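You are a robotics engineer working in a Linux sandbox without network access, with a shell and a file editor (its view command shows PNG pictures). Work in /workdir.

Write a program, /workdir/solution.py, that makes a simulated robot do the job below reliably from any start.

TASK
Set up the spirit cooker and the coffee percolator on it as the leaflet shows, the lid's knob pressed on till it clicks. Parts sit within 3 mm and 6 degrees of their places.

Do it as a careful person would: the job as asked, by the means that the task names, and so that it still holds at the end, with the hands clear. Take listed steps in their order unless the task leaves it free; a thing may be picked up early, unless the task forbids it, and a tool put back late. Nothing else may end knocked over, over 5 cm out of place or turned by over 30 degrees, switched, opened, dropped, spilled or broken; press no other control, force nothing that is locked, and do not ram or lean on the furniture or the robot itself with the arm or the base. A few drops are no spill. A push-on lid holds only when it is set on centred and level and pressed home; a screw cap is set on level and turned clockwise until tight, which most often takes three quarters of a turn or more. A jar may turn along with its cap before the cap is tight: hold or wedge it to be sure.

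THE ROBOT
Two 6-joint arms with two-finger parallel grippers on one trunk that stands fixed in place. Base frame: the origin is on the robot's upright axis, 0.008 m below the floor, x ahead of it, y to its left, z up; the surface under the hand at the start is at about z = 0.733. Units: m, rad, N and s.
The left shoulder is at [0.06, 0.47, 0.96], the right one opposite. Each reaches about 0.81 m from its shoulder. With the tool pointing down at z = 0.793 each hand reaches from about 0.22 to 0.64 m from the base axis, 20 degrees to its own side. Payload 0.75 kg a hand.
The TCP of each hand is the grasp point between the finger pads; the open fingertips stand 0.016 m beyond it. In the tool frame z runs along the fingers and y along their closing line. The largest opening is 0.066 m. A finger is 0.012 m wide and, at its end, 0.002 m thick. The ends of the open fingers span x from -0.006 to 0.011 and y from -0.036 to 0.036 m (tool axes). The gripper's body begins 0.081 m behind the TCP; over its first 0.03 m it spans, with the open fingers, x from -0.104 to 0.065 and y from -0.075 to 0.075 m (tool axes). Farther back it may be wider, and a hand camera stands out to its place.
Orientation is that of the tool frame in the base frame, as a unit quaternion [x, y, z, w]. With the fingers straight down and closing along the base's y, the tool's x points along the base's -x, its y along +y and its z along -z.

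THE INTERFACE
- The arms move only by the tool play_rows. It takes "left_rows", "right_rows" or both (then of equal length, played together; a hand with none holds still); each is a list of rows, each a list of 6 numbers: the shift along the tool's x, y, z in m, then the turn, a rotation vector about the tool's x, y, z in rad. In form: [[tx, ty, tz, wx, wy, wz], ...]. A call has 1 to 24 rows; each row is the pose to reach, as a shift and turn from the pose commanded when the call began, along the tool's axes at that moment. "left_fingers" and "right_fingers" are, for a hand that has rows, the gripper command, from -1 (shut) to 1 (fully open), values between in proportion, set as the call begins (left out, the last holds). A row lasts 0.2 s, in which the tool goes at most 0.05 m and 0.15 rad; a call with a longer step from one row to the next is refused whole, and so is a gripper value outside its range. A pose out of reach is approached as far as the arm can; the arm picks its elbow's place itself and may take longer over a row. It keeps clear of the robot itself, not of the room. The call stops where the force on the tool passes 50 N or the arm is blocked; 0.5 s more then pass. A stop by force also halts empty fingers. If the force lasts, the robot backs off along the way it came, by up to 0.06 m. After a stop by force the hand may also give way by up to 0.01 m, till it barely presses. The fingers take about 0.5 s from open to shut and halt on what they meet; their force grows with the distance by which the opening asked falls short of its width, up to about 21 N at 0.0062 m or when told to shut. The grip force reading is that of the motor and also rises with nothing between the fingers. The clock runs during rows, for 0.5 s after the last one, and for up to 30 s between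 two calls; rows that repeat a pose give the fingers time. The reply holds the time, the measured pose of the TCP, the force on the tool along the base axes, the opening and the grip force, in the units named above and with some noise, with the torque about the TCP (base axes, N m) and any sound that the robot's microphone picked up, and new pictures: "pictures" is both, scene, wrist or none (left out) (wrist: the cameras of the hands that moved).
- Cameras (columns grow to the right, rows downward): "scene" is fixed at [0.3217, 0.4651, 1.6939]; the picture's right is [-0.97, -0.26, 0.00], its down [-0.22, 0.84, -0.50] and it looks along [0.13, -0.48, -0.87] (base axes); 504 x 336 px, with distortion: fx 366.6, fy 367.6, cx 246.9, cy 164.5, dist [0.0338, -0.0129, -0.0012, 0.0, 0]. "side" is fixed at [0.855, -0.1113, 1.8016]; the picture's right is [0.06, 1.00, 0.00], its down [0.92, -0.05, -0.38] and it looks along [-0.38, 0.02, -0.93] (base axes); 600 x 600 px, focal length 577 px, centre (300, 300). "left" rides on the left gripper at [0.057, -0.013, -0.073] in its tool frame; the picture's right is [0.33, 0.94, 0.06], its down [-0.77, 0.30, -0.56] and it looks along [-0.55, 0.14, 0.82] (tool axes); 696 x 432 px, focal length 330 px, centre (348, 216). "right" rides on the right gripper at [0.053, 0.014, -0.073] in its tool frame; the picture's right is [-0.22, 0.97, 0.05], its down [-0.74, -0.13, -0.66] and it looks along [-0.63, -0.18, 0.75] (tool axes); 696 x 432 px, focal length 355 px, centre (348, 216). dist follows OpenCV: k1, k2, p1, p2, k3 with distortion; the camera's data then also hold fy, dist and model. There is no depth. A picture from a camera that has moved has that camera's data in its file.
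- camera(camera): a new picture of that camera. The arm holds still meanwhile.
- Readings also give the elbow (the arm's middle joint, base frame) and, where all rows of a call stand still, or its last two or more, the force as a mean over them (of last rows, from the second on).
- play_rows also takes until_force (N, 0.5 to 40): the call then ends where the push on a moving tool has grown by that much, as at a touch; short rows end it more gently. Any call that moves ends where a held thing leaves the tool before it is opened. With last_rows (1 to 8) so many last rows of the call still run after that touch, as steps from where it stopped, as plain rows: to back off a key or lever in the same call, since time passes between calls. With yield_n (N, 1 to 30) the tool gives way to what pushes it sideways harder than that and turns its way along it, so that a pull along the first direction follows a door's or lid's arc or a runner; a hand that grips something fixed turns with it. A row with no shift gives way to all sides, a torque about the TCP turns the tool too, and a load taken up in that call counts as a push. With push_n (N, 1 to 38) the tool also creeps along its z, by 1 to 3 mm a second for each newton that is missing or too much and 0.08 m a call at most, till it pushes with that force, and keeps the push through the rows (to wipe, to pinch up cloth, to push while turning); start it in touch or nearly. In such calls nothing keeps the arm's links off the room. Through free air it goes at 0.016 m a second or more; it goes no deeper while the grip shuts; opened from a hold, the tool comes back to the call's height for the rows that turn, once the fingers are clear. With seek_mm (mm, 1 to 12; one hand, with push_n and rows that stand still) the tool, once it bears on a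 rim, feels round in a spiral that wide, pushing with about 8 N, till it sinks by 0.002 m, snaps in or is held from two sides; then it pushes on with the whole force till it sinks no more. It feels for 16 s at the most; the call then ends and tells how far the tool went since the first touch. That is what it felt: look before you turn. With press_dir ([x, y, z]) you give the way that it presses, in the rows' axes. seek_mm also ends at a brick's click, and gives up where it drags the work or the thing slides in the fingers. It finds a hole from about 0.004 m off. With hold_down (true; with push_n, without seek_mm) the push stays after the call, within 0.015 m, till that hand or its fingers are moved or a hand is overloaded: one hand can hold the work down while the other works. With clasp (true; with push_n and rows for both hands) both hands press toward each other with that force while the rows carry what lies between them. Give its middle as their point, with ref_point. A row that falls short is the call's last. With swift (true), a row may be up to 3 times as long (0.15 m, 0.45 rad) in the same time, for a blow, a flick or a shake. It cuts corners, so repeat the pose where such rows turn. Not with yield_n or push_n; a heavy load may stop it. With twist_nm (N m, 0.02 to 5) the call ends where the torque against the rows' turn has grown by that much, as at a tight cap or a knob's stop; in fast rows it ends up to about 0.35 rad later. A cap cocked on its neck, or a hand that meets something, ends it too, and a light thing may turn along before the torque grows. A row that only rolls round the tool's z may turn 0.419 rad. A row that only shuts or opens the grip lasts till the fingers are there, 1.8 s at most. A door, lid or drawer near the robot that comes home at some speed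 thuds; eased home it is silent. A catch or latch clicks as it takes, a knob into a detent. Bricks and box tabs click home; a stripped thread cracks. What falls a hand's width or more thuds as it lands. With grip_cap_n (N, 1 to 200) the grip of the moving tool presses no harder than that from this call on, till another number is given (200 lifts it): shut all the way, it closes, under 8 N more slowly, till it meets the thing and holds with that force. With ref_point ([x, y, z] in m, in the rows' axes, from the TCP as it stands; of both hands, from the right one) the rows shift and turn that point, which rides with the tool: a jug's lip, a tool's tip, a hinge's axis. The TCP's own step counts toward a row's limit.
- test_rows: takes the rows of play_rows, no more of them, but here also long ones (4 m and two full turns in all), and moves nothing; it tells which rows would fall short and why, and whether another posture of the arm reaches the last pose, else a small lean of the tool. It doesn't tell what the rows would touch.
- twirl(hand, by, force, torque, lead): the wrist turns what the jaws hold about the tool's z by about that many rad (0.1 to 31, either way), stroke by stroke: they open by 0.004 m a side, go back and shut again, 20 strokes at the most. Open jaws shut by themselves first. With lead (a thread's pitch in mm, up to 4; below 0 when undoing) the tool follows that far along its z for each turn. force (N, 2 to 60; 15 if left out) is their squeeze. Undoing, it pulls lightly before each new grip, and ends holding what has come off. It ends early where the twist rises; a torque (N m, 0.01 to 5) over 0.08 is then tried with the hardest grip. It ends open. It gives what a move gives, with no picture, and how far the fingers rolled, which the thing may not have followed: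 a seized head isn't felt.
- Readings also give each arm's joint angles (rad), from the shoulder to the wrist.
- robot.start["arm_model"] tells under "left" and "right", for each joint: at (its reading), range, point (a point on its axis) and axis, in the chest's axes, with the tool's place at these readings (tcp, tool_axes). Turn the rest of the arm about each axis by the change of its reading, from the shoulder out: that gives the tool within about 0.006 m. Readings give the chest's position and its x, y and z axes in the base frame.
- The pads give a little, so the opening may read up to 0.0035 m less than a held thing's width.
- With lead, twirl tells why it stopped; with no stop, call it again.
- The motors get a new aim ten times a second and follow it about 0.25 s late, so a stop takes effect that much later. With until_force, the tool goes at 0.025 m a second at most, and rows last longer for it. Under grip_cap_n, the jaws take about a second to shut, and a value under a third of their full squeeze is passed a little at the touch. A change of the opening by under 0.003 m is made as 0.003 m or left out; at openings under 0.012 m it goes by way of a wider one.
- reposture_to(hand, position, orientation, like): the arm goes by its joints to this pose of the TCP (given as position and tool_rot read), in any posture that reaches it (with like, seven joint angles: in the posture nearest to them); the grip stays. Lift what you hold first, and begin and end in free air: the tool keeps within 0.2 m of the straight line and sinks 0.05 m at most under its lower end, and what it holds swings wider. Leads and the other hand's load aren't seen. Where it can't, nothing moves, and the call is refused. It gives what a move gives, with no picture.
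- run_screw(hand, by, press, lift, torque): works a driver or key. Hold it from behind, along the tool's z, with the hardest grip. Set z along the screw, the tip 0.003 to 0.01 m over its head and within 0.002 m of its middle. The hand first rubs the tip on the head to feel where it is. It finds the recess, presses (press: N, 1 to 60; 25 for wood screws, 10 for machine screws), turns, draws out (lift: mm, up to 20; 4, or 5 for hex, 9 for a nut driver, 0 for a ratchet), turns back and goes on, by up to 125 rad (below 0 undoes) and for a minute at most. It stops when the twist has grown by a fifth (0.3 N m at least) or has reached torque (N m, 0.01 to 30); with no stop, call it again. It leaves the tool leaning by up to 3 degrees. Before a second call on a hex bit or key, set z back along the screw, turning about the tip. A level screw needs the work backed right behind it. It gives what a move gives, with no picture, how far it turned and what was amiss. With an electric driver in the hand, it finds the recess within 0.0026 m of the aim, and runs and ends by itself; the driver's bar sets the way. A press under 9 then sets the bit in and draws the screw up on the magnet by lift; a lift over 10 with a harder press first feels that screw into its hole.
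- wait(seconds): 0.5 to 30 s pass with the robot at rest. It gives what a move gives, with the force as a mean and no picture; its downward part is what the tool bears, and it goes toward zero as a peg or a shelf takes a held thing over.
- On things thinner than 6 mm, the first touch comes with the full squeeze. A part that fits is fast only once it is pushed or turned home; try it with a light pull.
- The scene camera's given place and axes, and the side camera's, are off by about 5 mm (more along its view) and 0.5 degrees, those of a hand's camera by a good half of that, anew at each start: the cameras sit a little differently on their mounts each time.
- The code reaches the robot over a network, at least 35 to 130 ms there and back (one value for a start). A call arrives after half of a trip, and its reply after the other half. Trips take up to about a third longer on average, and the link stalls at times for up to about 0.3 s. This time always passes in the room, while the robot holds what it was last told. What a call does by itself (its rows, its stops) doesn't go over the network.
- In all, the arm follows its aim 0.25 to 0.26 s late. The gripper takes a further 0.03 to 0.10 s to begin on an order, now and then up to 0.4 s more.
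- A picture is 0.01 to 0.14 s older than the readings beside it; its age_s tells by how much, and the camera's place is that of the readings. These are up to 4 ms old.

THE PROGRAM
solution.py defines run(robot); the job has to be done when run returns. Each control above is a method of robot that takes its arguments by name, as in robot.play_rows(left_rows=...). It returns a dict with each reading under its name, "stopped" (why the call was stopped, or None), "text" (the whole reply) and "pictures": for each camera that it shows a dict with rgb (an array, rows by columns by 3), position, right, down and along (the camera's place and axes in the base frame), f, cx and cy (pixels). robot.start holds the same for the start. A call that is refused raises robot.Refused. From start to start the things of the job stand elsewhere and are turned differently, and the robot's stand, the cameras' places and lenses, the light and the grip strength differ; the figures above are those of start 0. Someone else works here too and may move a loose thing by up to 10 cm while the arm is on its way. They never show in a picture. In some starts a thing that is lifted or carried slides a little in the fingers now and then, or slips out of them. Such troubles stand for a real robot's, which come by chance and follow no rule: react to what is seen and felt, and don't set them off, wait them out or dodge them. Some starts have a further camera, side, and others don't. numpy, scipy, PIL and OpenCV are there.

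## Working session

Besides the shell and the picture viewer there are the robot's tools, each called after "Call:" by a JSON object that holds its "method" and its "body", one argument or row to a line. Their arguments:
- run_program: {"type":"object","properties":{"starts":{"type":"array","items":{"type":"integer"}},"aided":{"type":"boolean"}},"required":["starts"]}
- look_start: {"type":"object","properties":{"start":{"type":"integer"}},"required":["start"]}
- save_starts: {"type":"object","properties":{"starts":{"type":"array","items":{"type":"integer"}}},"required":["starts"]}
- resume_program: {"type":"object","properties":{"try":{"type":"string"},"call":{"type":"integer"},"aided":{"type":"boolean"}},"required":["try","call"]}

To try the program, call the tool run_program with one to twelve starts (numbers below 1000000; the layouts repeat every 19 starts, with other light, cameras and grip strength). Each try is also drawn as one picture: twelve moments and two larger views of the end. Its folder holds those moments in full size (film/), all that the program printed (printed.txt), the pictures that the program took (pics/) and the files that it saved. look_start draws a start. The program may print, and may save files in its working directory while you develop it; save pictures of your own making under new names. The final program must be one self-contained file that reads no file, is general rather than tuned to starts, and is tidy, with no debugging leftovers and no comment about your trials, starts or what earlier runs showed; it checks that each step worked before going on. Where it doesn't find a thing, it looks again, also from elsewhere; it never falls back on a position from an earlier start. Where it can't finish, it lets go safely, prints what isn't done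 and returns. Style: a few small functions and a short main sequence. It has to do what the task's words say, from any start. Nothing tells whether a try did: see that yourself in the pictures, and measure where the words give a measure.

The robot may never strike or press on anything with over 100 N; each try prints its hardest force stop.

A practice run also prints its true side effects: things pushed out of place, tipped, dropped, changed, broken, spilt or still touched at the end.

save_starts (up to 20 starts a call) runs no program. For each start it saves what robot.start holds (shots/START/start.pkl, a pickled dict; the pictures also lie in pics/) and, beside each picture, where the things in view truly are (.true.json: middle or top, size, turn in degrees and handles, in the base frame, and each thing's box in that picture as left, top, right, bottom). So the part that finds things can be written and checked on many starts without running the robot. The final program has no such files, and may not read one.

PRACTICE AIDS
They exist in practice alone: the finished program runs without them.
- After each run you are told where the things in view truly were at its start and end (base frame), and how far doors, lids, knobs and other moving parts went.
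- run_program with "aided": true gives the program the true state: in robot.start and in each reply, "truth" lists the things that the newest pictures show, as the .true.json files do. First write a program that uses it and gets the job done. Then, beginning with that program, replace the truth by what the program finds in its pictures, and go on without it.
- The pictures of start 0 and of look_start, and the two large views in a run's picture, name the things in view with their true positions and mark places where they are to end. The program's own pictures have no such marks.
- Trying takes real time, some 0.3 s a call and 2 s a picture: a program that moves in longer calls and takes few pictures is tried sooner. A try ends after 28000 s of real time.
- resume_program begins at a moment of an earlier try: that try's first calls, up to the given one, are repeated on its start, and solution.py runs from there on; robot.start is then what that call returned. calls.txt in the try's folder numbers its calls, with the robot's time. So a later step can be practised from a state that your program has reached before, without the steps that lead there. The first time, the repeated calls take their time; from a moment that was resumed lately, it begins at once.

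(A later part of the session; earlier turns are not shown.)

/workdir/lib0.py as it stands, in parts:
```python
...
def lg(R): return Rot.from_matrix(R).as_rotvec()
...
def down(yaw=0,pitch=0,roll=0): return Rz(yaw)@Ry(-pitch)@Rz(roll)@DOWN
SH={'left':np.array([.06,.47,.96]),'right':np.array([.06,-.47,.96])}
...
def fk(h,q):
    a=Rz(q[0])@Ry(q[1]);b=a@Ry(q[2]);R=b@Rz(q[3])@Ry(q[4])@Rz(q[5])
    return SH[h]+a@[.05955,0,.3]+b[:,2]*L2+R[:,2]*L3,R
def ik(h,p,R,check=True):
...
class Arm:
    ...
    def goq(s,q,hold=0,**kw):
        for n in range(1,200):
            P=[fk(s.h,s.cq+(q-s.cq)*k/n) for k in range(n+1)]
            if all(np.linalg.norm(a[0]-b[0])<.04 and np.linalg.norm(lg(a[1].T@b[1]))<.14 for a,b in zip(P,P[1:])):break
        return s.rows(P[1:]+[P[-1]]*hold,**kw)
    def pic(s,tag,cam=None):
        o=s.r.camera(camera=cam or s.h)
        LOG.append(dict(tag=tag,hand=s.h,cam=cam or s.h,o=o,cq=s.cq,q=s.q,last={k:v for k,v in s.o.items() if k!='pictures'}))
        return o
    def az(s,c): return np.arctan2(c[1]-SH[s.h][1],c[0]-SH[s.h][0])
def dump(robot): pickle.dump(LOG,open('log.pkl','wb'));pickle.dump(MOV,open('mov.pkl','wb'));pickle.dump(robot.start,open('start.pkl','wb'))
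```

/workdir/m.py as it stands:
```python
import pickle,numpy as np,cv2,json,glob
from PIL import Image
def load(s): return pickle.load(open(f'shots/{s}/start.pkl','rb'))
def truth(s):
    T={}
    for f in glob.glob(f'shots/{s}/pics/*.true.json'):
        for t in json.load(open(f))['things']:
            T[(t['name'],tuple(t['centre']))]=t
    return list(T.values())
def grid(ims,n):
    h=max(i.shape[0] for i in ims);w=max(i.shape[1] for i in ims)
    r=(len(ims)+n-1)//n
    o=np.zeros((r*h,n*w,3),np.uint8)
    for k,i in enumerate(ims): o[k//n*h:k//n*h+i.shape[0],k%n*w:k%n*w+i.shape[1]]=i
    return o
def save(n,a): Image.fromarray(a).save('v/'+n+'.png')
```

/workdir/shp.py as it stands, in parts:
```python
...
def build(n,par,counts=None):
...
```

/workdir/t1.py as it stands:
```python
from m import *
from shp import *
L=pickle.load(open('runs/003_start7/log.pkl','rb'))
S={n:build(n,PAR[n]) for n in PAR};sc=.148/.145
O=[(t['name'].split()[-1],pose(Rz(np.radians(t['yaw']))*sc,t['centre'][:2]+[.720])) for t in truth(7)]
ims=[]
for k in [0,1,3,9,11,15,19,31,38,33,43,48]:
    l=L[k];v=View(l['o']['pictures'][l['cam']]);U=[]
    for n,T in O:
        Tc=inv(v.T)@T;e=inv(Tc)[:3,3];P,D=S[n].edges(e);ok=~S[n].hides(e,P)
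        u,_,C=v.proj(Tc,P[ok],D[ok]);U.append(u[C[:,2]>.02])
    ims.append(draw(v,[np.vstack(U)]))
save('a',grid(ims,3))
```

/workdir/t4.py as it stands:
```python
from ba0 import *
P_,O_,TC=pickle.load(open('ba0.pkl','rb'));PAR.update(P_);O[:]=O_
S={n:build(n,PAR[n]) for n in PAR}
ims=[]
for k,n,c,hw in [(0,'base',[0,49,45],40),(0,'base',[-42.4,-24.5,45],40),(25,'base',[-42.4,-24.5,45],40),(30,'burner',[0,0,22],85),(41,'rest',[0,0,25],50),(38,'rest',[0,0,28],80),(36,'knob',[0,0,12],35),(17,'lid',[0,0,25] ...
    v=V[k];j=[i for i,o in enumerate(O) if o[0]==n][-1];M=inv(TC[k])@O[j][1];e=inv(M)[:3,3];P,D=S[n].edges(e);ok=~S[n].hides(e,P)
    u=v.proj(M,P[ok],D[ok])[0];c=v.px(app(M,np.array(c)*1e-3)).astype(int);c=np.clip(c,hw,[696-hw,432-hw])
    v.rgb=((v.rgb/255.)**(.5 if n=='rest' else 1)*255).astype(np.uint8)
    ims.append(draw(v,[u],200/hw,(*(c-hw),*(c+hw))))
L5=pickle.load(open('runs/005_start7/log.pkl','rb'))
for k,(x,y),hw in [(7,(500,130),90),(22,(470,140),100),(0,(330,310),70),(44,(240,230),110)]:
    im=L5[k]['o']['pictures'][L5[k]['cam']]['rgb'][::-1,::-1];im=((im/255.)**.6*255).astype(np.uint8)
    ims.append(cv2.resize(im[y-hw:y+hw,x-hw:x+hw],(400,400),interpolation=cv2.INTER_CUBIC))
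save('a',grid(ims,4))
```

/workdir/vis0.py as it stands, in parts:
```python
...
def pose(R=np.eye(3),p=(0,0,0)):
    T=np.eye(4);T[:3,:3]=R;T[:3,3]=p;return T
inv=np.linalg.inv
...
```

View /workdir/start0/pics/000_side.png

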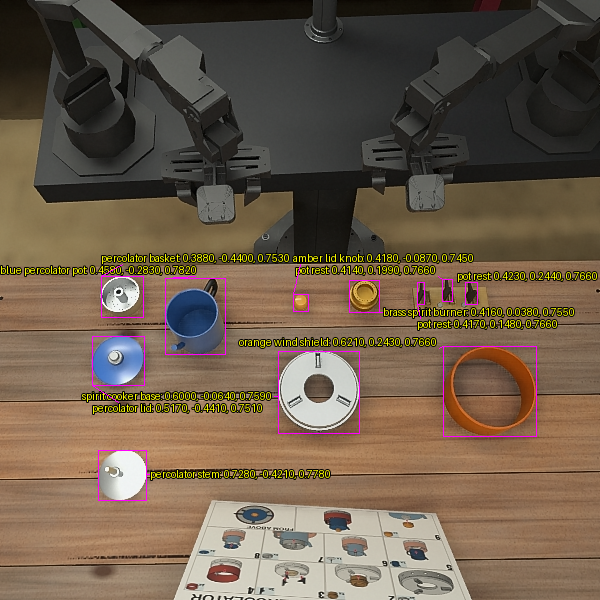

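```bash
cd /workdir && cat t2.py t5.py; ls v runs; python -c "
import pickle
PAR,O,TC=pickle.load(open('ba0.pkl','rb'))
for n in PAR: print(n,{k:round(float(a),1) for k,a in PAR[n].items()})
"; cat solution.py | tail -50
```

```text
import ba0
from ba0 import *
from lib0 import SH,L2,L3
from scipy.optimize import least_squares
P_,O_,TC=pickle.load(open('ba0.pkl','rb'));PAR.update(P_);O[:]=O_
S={n:build(n,PAR[n]) for n in PAR}
def info(k,Tc):
    v=V[k];sm=samples(k,Tc,S);P=np.vstack([app(O[j][1],p) for j,_,_,p,d in sm]);D=np.vstack([d@O[j][1][:3,:3].T for j,_,_,p,d in sm])
    M=inv(Tc)
    for r in [6,6,3,3,3,2,2,2]:
        u,n,C=v.proj(M,P,D);i,ok=v.near(u,n,r,.2);e=((v.E[i]-u)*n).sum(1);w=ok/(1+(e/(r/3))**2)/2;J=jac(v,C,n);H=J.T*w@J+np.eye(6)*1e4
        M=tw(np.linalg.solve(H,J.T@(w*e)))@M
    return inv(M),H
def chain(h,q,x):
    q=q+x[:6];T=pose(p=SH[h])@tw(x[6:12])
    r3=np.sin(q[1]+q[2]+q[4])*.1;r2=np.sin(q[1]+q[2])*.3+r3;r1=r2+1.5*.306*np.sin(q[1]+.196)
    T=T@pose(Rz(q[0])@Ry(q[1]+x[18]*(r1-.5)))@pose(Ry(q[2]+x[19]*(r2-.25)),[.05955,0,.3])@tw(np.r_[x[21:24],x[24],0,0])@pose(Rz(q[3]),[0,0,L2])@tw(np.r_[x[25:28],x[28],0,0])@pose(Ry(q[4]+x[20]*r3*5))@tw(np.r_[x[29:31],0,x[31],0,0])@pose(Rz(q[5]),[0,0,L3])
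    return T@tw(x[12:18])
for h in['right','left']:
  K=[k for k,l in enumerate(L) if l['hand']==h];I={k:info(k,TC[k]) for k in K}
  pred=lambda k,x:chain(h,L[k]['q'],x)@inv(chain(h,L[k]['q'],np.zeros(32)))@V[k].T
  for name,sel in [('full',range(32)),('full',range(32)),('joint+he',[0,1,2,3,4,5,12,13,14,15,16,17]),('+sag',[0,1,2,3,4,5,12,13,14,15,16,17,18,19,20]),('+basexyz',[0,1,2,3,4,5,6,7,8,12,13,14,15,16,17,18,19,20]),('+base',range(21))]:
    sel=list(sel)
    def res(y,show=False):
        x=np.zeros(32);x[sel]=y;R=[]
        for k in K:
            d=inv(I[k][0])@pred(k,x);d=np.r_[d[:3,3],lg(d[:3,:3])];C=inv(I[k][1])+np.diag([.0002]*3+[.001]*3)**2
            R.append(np.linalg.cholesky(inv(C)).T@d)
            if show:print(k,(Rz(L[k]['q'][0]).T@I[k][0][:3,:3]@(d[:3]+np.cross(d[3:],[0,-.03,.14]))*1e3).round(1),np.degrees(d[3:]).round(2),np.linalg.norm(R[-1]).round(1))
        return np.r_[np.ravel(R),y/.03]
    r=least_squares(res,np.zeros(len(sel)),loss='soft_l1',f_scale=2,x_scale=.001);x=np.zeros(32);x[sel]=r.x
    print(h,name,round(r.cost),(x*1e3).round(0).astype(int))
    if name=='full':I={k:info(k,pred(k,x)) for k in K}
  res(r.x,True)
from m import *
from shp import *
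from ba0 import jac,L as LL,V as VV
np.set_printoptions(suppress=True,linewidth=170)
D=[]
def add(p,o,h,g):
    v=View(p);v.T=inv(pose(Rot.from_quat(o[h+'_tool_rot']).as_matrix(),o[h+'_position']))@v.T;D.append((v,o[h+'_width']*500,g))
g=0
for s in range(40):
    S=load(s)
    if 'side' not in S['pictures']:print('no side',s)
    for h in['left','right']:add(S['pictures'][h],S,h,g);g+=1
L=pickle.load(open('runs/003_start7/log.pkl','rb'))
for k in [25,26,27,28,55,56,57,58]:add(L[k]['o']['pictures'][L[k]['cam']],L[k]['last'],L[k]['hand'],14+(k<40))
p=np.array([8.3,0,16, -1,0,16, 8.3,1.5,16, 23,21,-42, -8,0,-42.])
def pts(p,w):
    A,B,A2,Dd,C=p.reshape(-1,3);P=[];T=[]
    for sg in(1,-1):
        for a,b,n in[(A,B,10),(A2,Dd,30),(B,C,30)]:
            t=(np.arange(n)[:,None]+1)/(n+1);P.append((a+t*(b-a)+[0,w,0])*[1,sg,1]*1e-3);T.append(unit(b-a)*[1,sg,1]+0*t)
    return np.vstack(P),np.vstack(T)
X=np.zeros((g,6));p0=p.copy()
for r in [24,24,12,12,12,6,6,6,3,3,3,2,2,2]:
    N=15+6*g;H=np.zeros((N,N));b=np.zeros(N);E=[]
    for v,w,k in D:
        M=tw(X[k])@inv(v.T);P,T=pts(p,w);u,n,C=v.proj(M,P,T);i,ok=v.near(u,n,r,.7);ok&=v.inside(u);e=((v.E[i]-u)*n).sum(1);W=ok/(1+(e/(r/3))**2)/(r/3)**2
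        Jc=jac(v,C,n);gg=Jc[:,:3]@M[:3,:3];J=np.c_[np.array([((pts(p+d,w)[0]-P)*gg).sum(1) for d in np.eye(15)]).T,Jc];ix=np.r_[0:15,15+6*k+np.arange(6)]
        H[np.ix_(ix,ix)]+=J.T*W@J;b[ix]+=J.T@(W*e);E.append(np.where(ok,e,np.nan))
    pr=np.r_[1/np.array([2,.3,.5,2,.3,.5,2,1,.5,3,3,.1,5,2,.1])**2,np.tile(1/np.array([.002]*3+[.005]*3)**2,g)]
    x=np.linalg.solve(H+np.diag(pr),b-pr*np.r_[p-p0,X.ravel()]);p+=x[:15];X+=x[15:].reshape(-1,6)
print(p.reshape(-1,3).round(2),np.nanmedian(np.abs(E)),np.nanmedian(E,0).round(1)[:70],(X.std(0)*1e3).round(1),(X.mean(0)*1e3).round(1))
for k in(14,15):print(((D[k][0].T@inv(tw(X[k]))@inv(D[k][0].T))[:3,3]*1e3).round(1))
for s in [1,20,39,7,26]:print(s,[(t['name'].split()[-1][:4],*t['centre'][:2],t['yaw']) for t in sorted(truth(s),key=lambda t:t['name'])][:8])
P_,O,TC=pickle.load(open('ba0.pkl','rb'));T=[o[1] for o in O if o[0]=='pot'][0]
ims=[]
for k in [25,24,9,3]:
    v=VV[k];x,z=np.meshgrid(np.arange(-100,100,.25),np.arange(110,-10,-.25));u=v.px(app(inv(TC[k])@T,np.stack([x,0*x,z],-1)*1e-3)).astype(np.float32)
    im=cv2.remap(v.rgb,u[...,0],u[...,1],cv2.INTER_CUBIC);im[::40,::4]=255;im[::4,::40]=255;ims.append(im)
save('a',grid(ims,2))
runs:
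002_start0
003_start7
004_start7
005_start7

v:
a.png
b.png
c.png
base {'R': 72.4, 'z1': 29.1, 'R1': 71.5, 'z2': 29.2, 'r2': 69.4, 'z3': 37.1, 'r3': 66.8, 'zd': 38.8, 'rh': 27.0, 'rh2': 25.7, 'zh': 38.5, 'zh2': 37.2, 's0': 36.4, 's1': 62.1, 'sw': 5.2, 'sh': 50.0, 'i0': 37.9, 'i1': 60.7, 'iw': 3.6}
burner {'r0': 24.2, 'z1': 26.8, 'R': 29.0, 'z2': 27.1, 'r1': 24.9, 'z3': 39.2, 'r2': 22.1, 'H': 42.0, 'ri': 16.3, 'zi': 27.7}
shield {'R': 73.0, 'H': 65.9, 'ri': 70.0}
pot {'R0': 45.4, 'R': 45.9, 'H': 97.0, 'ri': 43.7}
stem {'R': 41.5, 'z1': 4.0, 'z2': 14.0, 'r': 4.7, 'zc': 48.5, 'rc': 7.6, 'zc2': 48.5, 'H': 88.0, 'rt': 3.4, 'zt': 85.7}
basket {'R': 36.7, 'h': 29.0, 'ri': 34.1, 'zf': 3.0, 'rt': 8.7, 'H': 38.5, 'rb': 5.1}
lid {'R': 47.4, 'z1': 8.0, 'z2': 10.5, 'z3': 15.3, 'rc': 12.1, 'z4': 29.1, 'rs': 8.6, 'H': 35.7, 'rt': 7.2, 'zt': 34.2}
knob {'r0': 14.0, 'R': 14.5, 'z1': 8.9, 'z2': 14.6, 'rt': 10.7, 'H': 23.0}
rest {'x0': -3.6, 'x1': 15.5, 'H': 50.0, 'xh': 8.7, 'xk': 5.0, 'zk': 42.5, 'za': 36.4, 'xa': -15.5, 'zb': 31.0, 'zc': 21.2, 't': 1.8, 'xk2': 4.7}
        return o
    def go(s,p,R=None,step=.04,hold=0,**kw):
        p=np.array(p,float);R=s.cR if R is None else R
        d=p-s.cp;w=lg(s.cR.T@R)
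        n=max(1,int(np.ceil(max(np.linalg.norm(d)/step,np.linalg.norm(w)/.13))))
        P=[(s.cp+d*(k+1)/n,s.cR@rv(w*(k+1)/n)) for k in range(n)]
        if any(ik(s.h,*x) is None for x in P): print('unreachable',p);return None
        return s.rows(P+[P[-1]]*hold,**kw)
    def goq(s,q,hold=0,**kw):
        for n in range(1,200):
            P=[fk(s.h,s.cq+(q-s.cq)*k/n) for k in range(n+1)]
            if all(np.linalg.norm(a[0]-b[0])<.04 and np.linalg.norm(lg(a[1].T@b[1]))<.14 for a,b in zip(P,P[1:])):break
        return s.rows(P[1:]+[P[-1]]*hold,**kw)
    def pic(s,tag,cam=None):
        o=s.r.camera(camera=cam or s.h)
        LOG.append(dict(tag=tag,hand=s.h,cam=cam or s.h,o=o,cq=s.cq,q=s.q,last={k:v for k,v in s.o.items() if k!='pictures'}))
        return o
    def az(s,c): return np.arctan2(c[1]-SH[s.h][1],c[0]-SH[s.h][0])
def dump(robot): pickle.dump(LOG,open('log.pkl','wb'));pickle.dump(MOV,open('mov.pkl','wb'));pickle.dump(robot.start,open('start.pkl','wb'))
def run(robot):
    try: main(robot)
    finally: dump(robot)
def main(robot):
    L,R=Arm(robot,'left'),Arm(robot,'right')
    T=robot.start['truth']
    P={t['name'].split()[-1]:t for t in T}
    z0=P['base']['foot_top_z'][0]
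    def settle(A,p,Rr):
        for k in range(5):
            A.go(A.cp+(p-A.p)*(1.0),hold=1,v=False)
        print('settled',((A.p-p)*1e3).round(1))
    def show(A,B,n):
        sg=1 if A.h=='left' else -1
        B.goq(ik(B.h,np.array([.36,-sg*.07,.90]),down(sg*1.3,1.0)),hold=2)
        for z,roll in [(.99,0),(.99,1.57),(1.05,1.57),(1.05,0)]:
            A.goq(ik(A.h,np.array([.36,sg*.04,z]),down(-sg*1.0,0,roll*sg)),hold=3);B.pic('other_'+n)
        A.pic('held_'+n);print(n,robot.wait(seconds=1)[A.h+'_force'])
        B.goq(ik(B.h,np.array([.33,-sg*.2,.96]),down(sg*1.0,.8)))
    L.goq(ik('left',np.array([.35,.3,1.0]),down()));R.goq(ik('right',np.array([.35,-.3,1.0]),down()))
    show(R,L,'none')
    for A,B,n,zg,off,op in [(R,L,'lid',.033,[-2,1,5.5],1),(R,L,'basket',.038,[-1.4,2,5],-.1),(R,L,'stem',.08,[-1,3,5.5],1),(L,R,'knob',.021,[2,3,-1],1),(L,R,'burner',.046,[1,3,-1],1),(L,R,'rest',.054,[12,13,-1],-.1)]:
        c=np.array(P[n]['centre']);az=A.az(c)
        p=np.r_[c[:2],z0+zg]-Rz(az)@off*1e-3;Rr=down(az)
        if n=='rest':p=np.r_[c[:2]+[.006,0],z0+zg]-Rz(az)@[2,3,-1]*1e-3;Rr=down(.07)
        up=np.r_[p[:2],.96]
        A.goq(ik(A.h,up,Rr),fingers=op);A.go(p+[0,0,.04],step=.02);settle(A,p+[0,0,.04],Rr);A.pic('pre_'+n);A.go(A.cp-[0,0,.036],step=.005);settle(A,p,Rr)
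        A.go(A.cp,fingers=-1,hold=5);A.pic('grip_'+n);g=A.cp.copy();A.go(g+[0,0,.05],step=.005);A.go(up)
        show(A,B,n)
        A.goq(ik(A.h,up,Rr));A.go(g+[0,0,.04]);A.go(g+[0,0,.001],step=.004);A.go(A.cp,fingers=op,hold=3);A.go(up)
        A.goq(ik(A.h,np.array([.35,SH[A.h][1]*.6,1.0]),down()))
```

```bash
cd /workdir && cat > t6.py <<'E'
from m import *
from vis0 import *
from lib0 import *
import collections
names=collections.Counter();HE={'left':[],'right':[]};RS=[]
for s in range(40):
    S=load(s);T=truth(s)
    z=[t for t in T if 'base' in t['name']][0]['foot_top_z'][0]
    for t in T:
        names[t['name']]+=1
        if 'rest' in t['name']:RS.append((round((t['foot_top_z'][0]-z)*1e3),t['tilt'],t['yaw']))
        elif t['tilt']>1:print(s,t)
    for h in HE:
        p=S['pictures'][h];Tc=pose(np.c_[p['right'],p['down'],p['along']],p['position']);Tt=pose(Rot.from_quat(S[h+'_tool_rot']).as_matrix(),S[h+'_position']);M=inv(Tt)@Tc
        HE[h].append(np.r_[M[:3,3],M[:3,2],M[:3,0],p['f'],S[h+'_position']])
print(names);print(collections.Counter(r[:2] for r in RS))
for h in HE:print(h,np.min(HE[h],0).round(3),np.max(HE[h],0).round(3),sep='\n')
print({k:v for k,v in p.items() if k!='rgb'});print(S['left_tool_rot'],S['left_position'])
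def J(h,q):
    p,R=fk(h,q);return np.array([np.r_[(fk(h,q+d)[0]-p),lg(fk(h,q+d)[1]@R.T)]*1e6 for d in np.eye(6)*1e-6]).T
for r in['002_start0','003_start7','005_start7']:
  try:M=pickle.load(open(f'runs/{r}/mov.pkl','rb'))
  except Exception as e:print(e);continue
  for h in HE:
    X=np.array([m['q']-m['cq'] for m in M if m['h']==h]);Y=np.array([J(h,m['q']).T@np.r_[m['o'][h+'_force'],m['o'][h+'_wrist_torque']] for m in M if m['h']==h])
    k=(abs(X)<.045).all(1);X,Y=X[k],Y[k]
    print(r,h,len(X))
    for j in range(6):
        a=np.polyfit(X[:,j],Y[:,j],1);print('  ',j,a.round(2),'res Nm',np.std(Y[:,j]-np.polyval(a,X[:,j])).round(3),'dq range',np.percentile(X[:,j],[10,90]).round(4),'tau',np.percentile(Y[:,j],[10,90]).round(2))
E
python t6.py; cat runs/005_start7/calls.txt | head -5; grep -h -i "reach\|body" runs/00*/printed.txt | cut -c1-600 | head -5
```

```text
Counter({'pot rest': 120, 'spirit cooker base': 40, 'brass spirit burner': 40, 'orange wind shield': 40, 'blue percolator pot': 40, 'percolator stem': 40, 'percolator basket': 40, 'percolator lid': 40, 'amber lid knob': 40})
Counter({(8, 0): 102, (7, 0): 18})
left
[  0.045  -0.02   -0.075  -0.639   0.072   0.751   0.142   0.942  -0.1   313.3     0.261   0.005   0.96 ]
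[  0.059  -0.007  -0.069  -0.493   0.231   0.85    0.334   0.99    0.088 394.9     0.41    0.301   1.088]
right
[  0.045   0.009  -0.074  -0.649  -0.224   0.748  -0.362   0.932  -0.108 312.9     0.266  -0.386   0.952]
[  0.058   0.02   -0.069  -0.497  -0.088   0.85   -0.149   0.988   0.091 390.5     0.447  -0.062   1.09 ]
{'position': array([ 0.2826, -0.2317,  1.1471]), 'right': array([ 0.1887,  0.9801, -0.0605]), 'down': array([ 0.8301, -0.1264,  0.543 ]), 'along': array([ 0.5246, -0.1527, -0.8375]), 'f': 348.4, 'cx': 348.0, 'cy': 216.0, 'age_s': 0.029}
[0.0, 1.0, 0.005, -0.003] [0.3435, 0.0868, 1.0016]
[Errno 2] No such file or directory: 'runs/002_start0/mov.pkl'
003_start7 left 85
   0 [-2.08  0.  ] res Nm 0.219 dq range [-0.0038  0.0037] tau [-0.31  0.29]
   1 [39.73 -0.11] res Nm 0.852 dq range [-0.0151  0.0277] tau [-1.29  1.61]
   2 [112.63  -0.23] res Nm 1.146 dq range [-0.0098  0.0142] tau [-2.02  1.73]
   3 [ 1.66 -0.01] res Nm 0.091 dq range [-0.0116  0.012 ] tau [-0.12  0.1 ]
   4 [-10.79  -0.21] res Nm 0.866 dq range [-0.0103  0.0105] tau [-1.3   0.78]
   5 [ 0.06 -0.  ] res Nm 0.028 dq range [-0.0146  0.0129] tau [-0.04  0.03]
003_start7 right 144
   0 [3.6  0.03] res Nm 0.247 dq range [-0.0055  0.002 ] tau [-0.35  0.32]
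   1 [18.63  0.05] res Nm 0.844 dq range [-0.0131  0.0294] tau [-1.06  1.34]
   2 [114.58  -0.46] res Nm 1.345 dq range [-0.0104  0.0145] tau [-2.24  2.39]
   3 [ 2.02 -0.01] res Nm 0.102 dq range [-0.0001  0.0236] tau [-0.12  0.13]
   4 [28.69 -0.26] res Nm 1.104 dq range [-0.0114  0.0086] tau [-1.57  1.55]
   5 [0.88 0.  ] res Nm 0.038 dq range [-0.0216  0.0031] tau [-0.05  0.05]
005_start7 left 34
   0 [ 2.05 -0.09] res Nm 0.165 dq range [-0.0024  0.0032] tau [-0.3   0.14]
   1 [53.8  -0.37] res Nm 0.781 dq range [-0.0106  0.0279] tau [-1.15  1.79]
   2 [36.27  0.2 ] res Nm 1.465 dq range [-0.0146  0.0095] tau [-1.83  1.73]
   3 [ 5.58 -0.  ] res Nm 0.115 dq range [-0.0091  0.0011] tau [-0.17  0.1 ]
   4 [15.49  0.08] res Nm 0.844 dq range [-0.0076  0.0113] tau [-0.9   0.79]
   5 [-1.09  0.01] res Nm 0.021 dq range [-0.0016  0.0127] tau [-0.02  0.04]
005_start7 right 87
   0 [10.98 -0.03] res Nm 0.336 dq range [-0.0062  0.0066] tau [-0.41  0.34]
   1 [72.09 -0.47] res Nm 1.564 dq range [-0.0146  0.0256] tau [-1.34  1.36]
   2 [87.35 -0.4 ] res Nm 1.113 dq range [-0.006  0.018] tau [-1.6   2.04]
   3 [-3.05 -0.01] res Nm 0.137 dq range [-0.0162  0.0279] tau [-0.13  0.15]
   4 [1.61 0.16] res Nm 0.909 dq range [-0.0124  0.0069] tau [-0.69  1.64]
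   5 [-1.46  0.02] res Nm 0.06 dq range [-0.0168  0.008 ] tau [-0.04  0.05]
1 1.4 s play_rows
2 3.1 s play_rows
3 8.5 s play_rows
4 9.2 s play_rows
5 12.0 s play_rows
right hand out of reach, approached as far as the arm can: row 1 (row 1: the arm is stretched; short by 0.034 m and 0.0 rad)
right hand would fall short: row 1 (row 1: joint 2 at its end (1 is at the shoulder); short by 0.147 m and 0.0 rad; no clear posture reaches the last pose from here)
left t 179.4 cmd [0.2304 0.215  0.782 ] err [ 5.7 -7.2 20.4] dq [  5. -45. -36.  -7.  72.  12.] f [ 1.2 -2.   2.3] w 0.0659 None ["left hand out of reach, approached as far as the arm can: row 9 (row 9: the arm would meet the robot's body; short by 0.017 m and 0.0 rad)", 'stops so far: 1, the hardest at 63 N']
left t 180.1 cmd [0.2247 0.2221 0.7616] err [ 11.4 -14.3  40.6] dq [  8. -93. -74.  -7. 157.  15.] f [ 0.3 -1.2  1.9] w 0.0659 None ["left hand out of reach, approached as far as the arm can: row 1 (row 1: the arm would meet the robot's body; short by 0.024 m and 0.0 rad)", 'stops so far: 1, the hardest at 63 N']
left t 180.9 cmd [0.219  0.2293 0.7414] err [ 17.1 -21.5  60.8] dq [  10. -147. -106.   -7.  244.   18.] f [ 0.1 -2.2  3.2] w 0.0659 None ["left hand out of reach, approached as far as the arm can: row 1 (row 1: the arm would meet the robot's body; short by 0.022 m and 0.0 rad)", 'stops so far: 1, the hardest at 63 N']
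```

```bash
cd /workdir && cat > t6.py <<'E'
from m import *
from lib0 import *
def J(h,q):
    p,R=fk(h,q);return np.array([np.r_[(fk(h,q+d)[0]-p),lg(fk(h,q+d)[1]@R.T)]*1e6 for d in np.eye(6)*1e-6]).T
for r in['003_start7','005_start7']:
  M=pickle.load(open(f'runs/{r}/mov.pkl','rb'))
  for h in ['left','right']:
    m_=[m for m in M if m['h']==h and abs(m['q']-m['cq']).max()<.045 and m['q'][4]>.5]
    for nm,fn in [('full',lambda j:np.linalg.inv(j.T)[:3]),('pos',lambda j:np.linalg.pinv(j[:3].T)),('damp',lambda j:(np.linalg.inv(j@j.T+1e-3*np.eye(6))@j)[:3])]:
      A=np.vstack([np.c_[fn(J(h,m['q']))*(m['q']-m['cq']),fn(J(h,m['q']))[:,1:3]] for m in m_]);y=np.ravel([m['o'][h+'_force'] for m in m_])
      k=np.linalg.lstsq(A,y,rcond=None)[0];print(r,h,nm,k.round(1),(A@k-y).reshape(-1,3).std(0).round(2),y.reshape(-1,3).std(0).round(2))
for m in M[:34]:
    h=m['h'];print(h[0],m['q'].round(2),((m['q']-m['cq'])*1e3).round(0),m['o'][h+'_force'],m['o'][h+'_wrist_torque'])
E
python t6.py
```

```text
003_start7 left full [ -2.9  46.6  53.7  -7.5 -15.3  -0.8   0.2   0.3] [2.65 2.5  1.29] [3.66 3.26 2.32]
003_start7 left pos [ -8.6  49.  193.6  -3.1 129.4   0.   -0.   -0.3] [2.35 2.36 1.48] [3.66 3.26 2.32]
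003_start7 left damp [ -3.   48.6  57.7  -7.7 -13.5  -0.9   0.2   0.2] [2.63 2.51 1.24] [3.66 3.26 2.32]
003_start7 right full [  8.8  68.6  39.9  -4.5 -28.8  -4.5  -0.    0.2] [2.79 1.84 1.3 ] [4.6  3.67 1.99]
003_start7 right pos [ 19.   50.3 195.2  21.1 161.7  -0.   -0.3  -0.8] [2.47 1.81 1.86] [4.6  3.67 1.99]
003_start7 right damp [  9.2  69.7  47.9  -4.9 -29.1  -4.7  -0.    0.1] [2.78 1.81 1.26] [4.6  3.67 1.99]
005_start7 left full [  -4.8   37.5   -8.8 -633.2    6.1   -3.3   -0.1    0.6] [2.76 3.06 2.25] [3.25 3.82 3.35]
005_start7 left pos [ -4.8  58.9 107.8  31.  168.5   0.   -0.2   0.5] [2.69 3.38 2.16] [3.25 3.82 3.35]
005_start7 left damp [  -4.8   40.7  -14.  -667.     7.6   -4.1   -0.1    0.6] [2.97 3.36 2.3 ] [3.25 3.82 3.35]
005_start7 right full [  -2.2   55.1   -0.2 -507.6   12.4   10.1   -0.2   -0. ] [3.06 2.86 2.53] [3.46 3.4  4.03]
005_start7 right pos [ 15.1  64.7 196.4  -3.  122.3   0.   -0.5  -0.4] [2.37 2.6  2.6 ] [3.46 3.4  4.03]
005_start7 right damp [  -0.7   58.5    9.5 -539.7   13.7    7.4   -0.2   -0. ] [2.94 2.82 2.48] [3.46 3.4  4.03]
l [-0.53 -0.03  1.82 -0.    1.37 -0.53] [  1.  23. -21.  -4.  12.  -2.] [5.2, -2.7, 1.9] [0.09, 0.11, 0.02]
r [ 0.54 -0.03  1.82  0.01  1.37  0.54] [  9.  30. -22.   7.  11.   8.] [6.2, 3.8, 0.7] [-0.1, 0.14, -0.01]
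l [-0.75  0.29  2.09 -1.91  0.49  2.28] [  5. -10. -10.  11.   5.  -9.] [0.9, -0.7, 2.3] [-0.09, 0.01, -0.12]
l [-0.75  0.29  2.09 -1.92  0.49  2.29] [  3. -11.  -8.   2.   2.  -0.] [1.2, -1.3, 2.6] [-0.1, 0.01, -0.14]
r [ 0.96  0.62  0.88  0.    1.64 -0.04] [ -4. -16.  18.   4.  -8.   3.] [-6.8, -9.4, -3.5] [0.16, -0.06, 0.01]
r [ 0.96  0.62  0.88 -0.    1.64  1.53] [ -2. -14.  12.  -2.  -6.  -4.] [-7.2, -10.0, -4.5] [0.15, -0.03, -0.01]
r [ 0.96  0.7   0.52 -0.    1.91  1.53] [ -2. -19.  19.  -1.  -9.  -5.] [-5.7, -8.8, -4.1] [0.14, -0.05, -0.02]
r [ 0.96  0.73  0.5  -0.    1.92 -0.03] [-2.  8.  3. -1. -4.  5.] [3.6, 4.7, 2.4] [-0.02, 0.1, 0.0]
l [-0.67 -0.19  2.36 -0.9   0.32  1.1 ] [ -8.  25. -15. -30.   1.  23.] [3.8, -3.2, -0.8] [-0.03, 0.13, -0.09]
r [-0.02 -0.03  1.96  0.02  1.24 -0.01] [  0.  22. -20.  17.  17.  -9.] [6.3, -0.6, 0.9] [0.01, 0.17, -0.04]
r [-0.02  0.29  2.21  0.03  0.63 -0.02] [  1. -16.   6.  27.  -3. -19.] [2.5, 0.3, 2.3] [0.0, 0.13, 0.03]
r [-0.03  0.3   2.21  0.03  0.62 -0.03] [ 10. -14.   5.  28.  -5. -14.] [0.9, 0.8, 2.7] [-0.03, 0.15, 0.01]
r [-0.04  0.3   2.21  0.03  0.62 -0.04] [ 10. -10.   5.  28.  -8. -17.] [1.4, 0.5, 2.5] [0.01, 0.08, 0.04]
r [-0.04  0.3   2.21  0.03  0.62 -0.04] [  8.  -6.   4.  28.  -9. -17.] [2.1, -0.5, 1.7] [-0.03, 0.07, 0.01]
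r [-0.04  0.3   2.21  0.03  0.62 -0.04] [  6.  -4.   6.  28. -13. -19.] [1.1, 0.8, -0.3] [-0.02, -0.15, 0.02]
r [-0.04  0.3   2.21  0.03  0.62 -0.04] [  4.  -0.   6.  28. -13. -20.] [-1.9, 0.1, 0.8] [-0.02, -0.2, 0.06]
r [-0.04  0.4   2.21  0.03  0.52 -0.04] [  3. -10.   3.  33.   0. -25.] [-2.6, 0.4, 2.6] [-0.01, 0.2, 0.02]
r [-0.04  0.41  2.21  0.03  0.51 -0.04] [  2. -21.   4.  34.   5. -25.] [-5.9, -1.0, 14.6] [-0.44, 0.33, -0.14]
r [-0.04  0.41  2.21  0.03  0.5  -0.03] [ -0. -30.   3.  34.  12. -20.] [-7.3, -0.8, 22.3] [-0.7, 0.39, -0.18]
r [-0.04  0.41  2.21  0.03  0.49 -0.03] [ -2. -38.   1.  35.  16. -20.] [-8.0, -3.1, 36.2] [-1.18, 0.62, -0.33]
r [-0.04  0.41  2.22  0.03  0.49 -0.03] [ -3. -45.  -3.  31.  22. -14.] [-8.4, -2.7, 43.5] [-1.46, 0.69, -0.38]
r [-0.03  0.41  2.22  0.03  0.49 -0.02] [0. 0. 0. 0. 0. 0.] [-2.2, 2.1, 5.0] [-0.17, -0.15, -0.02]
r [-0.03  0.4   2.22  0.03  0.49 -0.02] [ 1. -9. -4. -0.  6.  1.] [-0.7, 1.5, 11.0] [-0.46, 0.29, -0.07]
r [-0.04  0.28  2.22  0.03  0.63 -0.02] [ -1.  23.   8.   7. -10. -10.] [1.3, 1.4, -5.4] [0.03, -0.16, -0.05]
r [-0.04 -0.05  2.02  0.02  1.18 -0.01] [ -4.  19.  20.   6. -14. -11.] [0.4, 0.3, -4.8] [0.04, -0.12, 0.0]
l [-0.75  0.31  2.09 -1.92  0.48  2.28] [ -3.  12. -11.  10.  -5. -12.] [-3.8, 3.6, 2.3] [0.18, -0.05, 0.07]
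r [ 0.96  0.62  0.91 -0.01  1.62 -0.04] [ -4. -11.  45. -13. -23.   1.] [-6.8, -10.0, -4.6] [0.14, -0.09, -0.04]
r [ 0.97  0.64  0.87 -0.02  1.65  1.53] [  4.   4.  10. -15.  -0.   0.] [-0.3, 0.3, 0.6] [-0.16, 0.16, 0.03]
r [ 0.97  0.71  0.53 -0.02  1.91  1.53] [  6. -10.  38. -17. -18.   0.] [-8.2, -11.7, -6.4] [0.18, -0.04, -0.04]
r [ 0.97  0.72  0.51 -0.02  1.92 -0.04] [  5.  -0.  18. -16.  -8.   3.] [0.7, 0.7, -0.1] [-0.04, 0.13, -0.02]
l [-0.66 -0.19  2.36 -0.88  0.34  1.1 ] [  1.  27. -18. -14.  18.  14.] [3.9, -3.8, -0.7] [-0.05, 0.13, -0.08]
r [-0.02 -0.02  1.97 -0.01  1.21 -0.  ] [ 3. 29. -3. -7. -6.  2.] [6.3, 0.4, -1.1] [0.05, 0.14, 0.01]
r [-0.03  0.28  2.19 -0.01  0.66 -0.01] [ -8. -20.  -4.  -6.   8.  -5.] [1.4, 0.0, 1.6] [0.0, 0.12, 0.02]
r [-0.03  0.4   2.19 -0.01  0.53  0.  ] [ -2. -11.  -5.  -7.   2.   5.] [1.3, 0.1, 2.2] [0.02, 0.19, 0.03]
```

```bash
cd /workdir && mkdir -p src old && mv t1.py t3.py t4.py t6.py o.txt old/
cat > src/10_geometry.py <<'E'
"""Sets up the spirit cooker and the percolator on it.

Edge models of the parts are fitted to the hand cameras' pictures. One Kalman filter holds the
parts' poses together with the arms' calibration. Every part is picked, set into its seat and
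looked at again before the next one is taken.
"""
import cv2
import numpy as np
from numpy.linalg import inv, norm
from scipy.spatial.transform import Rotation

MM = 1e-3
X, Y, Z = range(3)


# ---------------------------------------------------------------- geometry (poses are 4 x 4)

def shift(x=0., y=0., z=0.):
    pose = np.eye(4)
    pose[:3, 3] = x, y, z
    return pose


def turn(axis, angle):
    """Rotation about a coordinate axis; an array of angles gives an array of poses."""
    pose = np.tile(np.eye(4), np.shape(angle) + (1, 1))
    i, j = (axis + 1) % 3, (axis + 2) % 3
    pose[..., i, i] = pose[..., j, j] = np.cos(angle)
    pose[..., j, i], pose[..., i, j] = np.sin(angle), -np.sin(angle)
    return pose


def to_pose(vector):
    pose = shift(*vector[:3])
    pose[:3, :3] = Rotation.from_rotvec(vector[3:6]).as_matrix()
    return pose


def to_vector(pose):
    return np.r_[pose[:3, 3], Rotation.from_matrix(pose[:3, :3]).as_rotvec()]


def adjoint(pose):
    """Carries a small shift and turn from the pose's own axes to the outer ones."""
    result = np.kron(np.eye(2), pose[:3, :3])
    result[:3, 3:] = np.cross(pose[:3, 3], pose[:3, :3].T).T
    return result


def apply(pose, points):
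    return np.asarray(points) @ pose[:3, :3].T + pose[:3, 3]


def unit(vectors):
    return vectors / (norm(vectors, axis=-1, keepdims=True) + 1e-12)


def spins(count):
    return turn(Z, np.arange(count) * 2 * np.pi / count)


def tilt(pose):
    return np.arccos(np.clip(pose[..., 2, 2], -1, 1))


DOWN = turn(Y, np.pi)

E
cat > build.py <<'E'
import sys,glob
s='\n'.join(open(f).read().rstrip('\n')+'\n\n' for f in sorted(glob.glob('src/*.py'))).rstrip('\n')+'\n'
open('core.py','w').write(s)
if len(sys.argv)>1 and sys.argv[1]=='dev':
    s+='\n\n'+open('dev.py').read()
    for f in sys.argv[2:]:s+='\n\n'+open(f).read()
if len(sys.argv)==1 or sys.argv[1]=='dev':open('solution.py','w').write(s)
E
cat > x_survey.py <<'E'
def run(robot):
    try: main(robot)
    finally: dump(robot)
def main(robot):
    A={h:Arm(robot,h) for h in SH}
    for h,sg in(('left',1),('right',-1)):
        A[h].goq(ik(h,np.array([.33,sg*.42,1.03]),down()),v=False)
    for h,spots in(('left',[(.44,.33),(.42,.06)]),('right',[(.46,-.46),(.46,-.17)])):
        a=A[h];p=robot.start['pictures'][h];R0=Rot.from_quat(robot.start[h+'_tool_rot']).as_matrix();cp=R0.T@(p['position']-robot.start[h+'_position']);ca=R0.T@p['along']
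        for s in spots:
            best=None;az=a.az(s)
            for lean in np.arange(-.6,.8,.1):
                for roll in np.arange(-.8,.81,.2):
                    R=down(az,lean,roll);ax=R@ca;t=np.r_[s,.73]-ax*.40-R@cp;q=ik(h,t,R)
                    if q is not None and q[2]>.5 and t[0]>.28 and q[4]>.3:
                        c=ax[2]+.1*(az+roll)**2
                        if best is None or c<best[0]:best=c,q,lean,roll,ax[2],t
            print(h,s,np.round(best[2:5],2),best[5].round(2));a.goq(best[1],hold=1,v=False);a.pic('survey')
        a.goq(ik(h,np.array([.33,SH[h][1]*.9,1.03]),down()),v=False)
    o=robot.test_rows(right_rows=[[0,0,.1,0,0,0]]);print({k:v for k,v in o.items() if k not in('truth','text')})
    o=robot.test_rows(right_rows=[[0,0,.1,0,0,0],[.14,0,.27,0,0,0]]);print({k:v for k,v in o.items() if k not in('truth','text')})
E
cat lib0.py x_survey.py > solution.py
```

```text
(no output)
```

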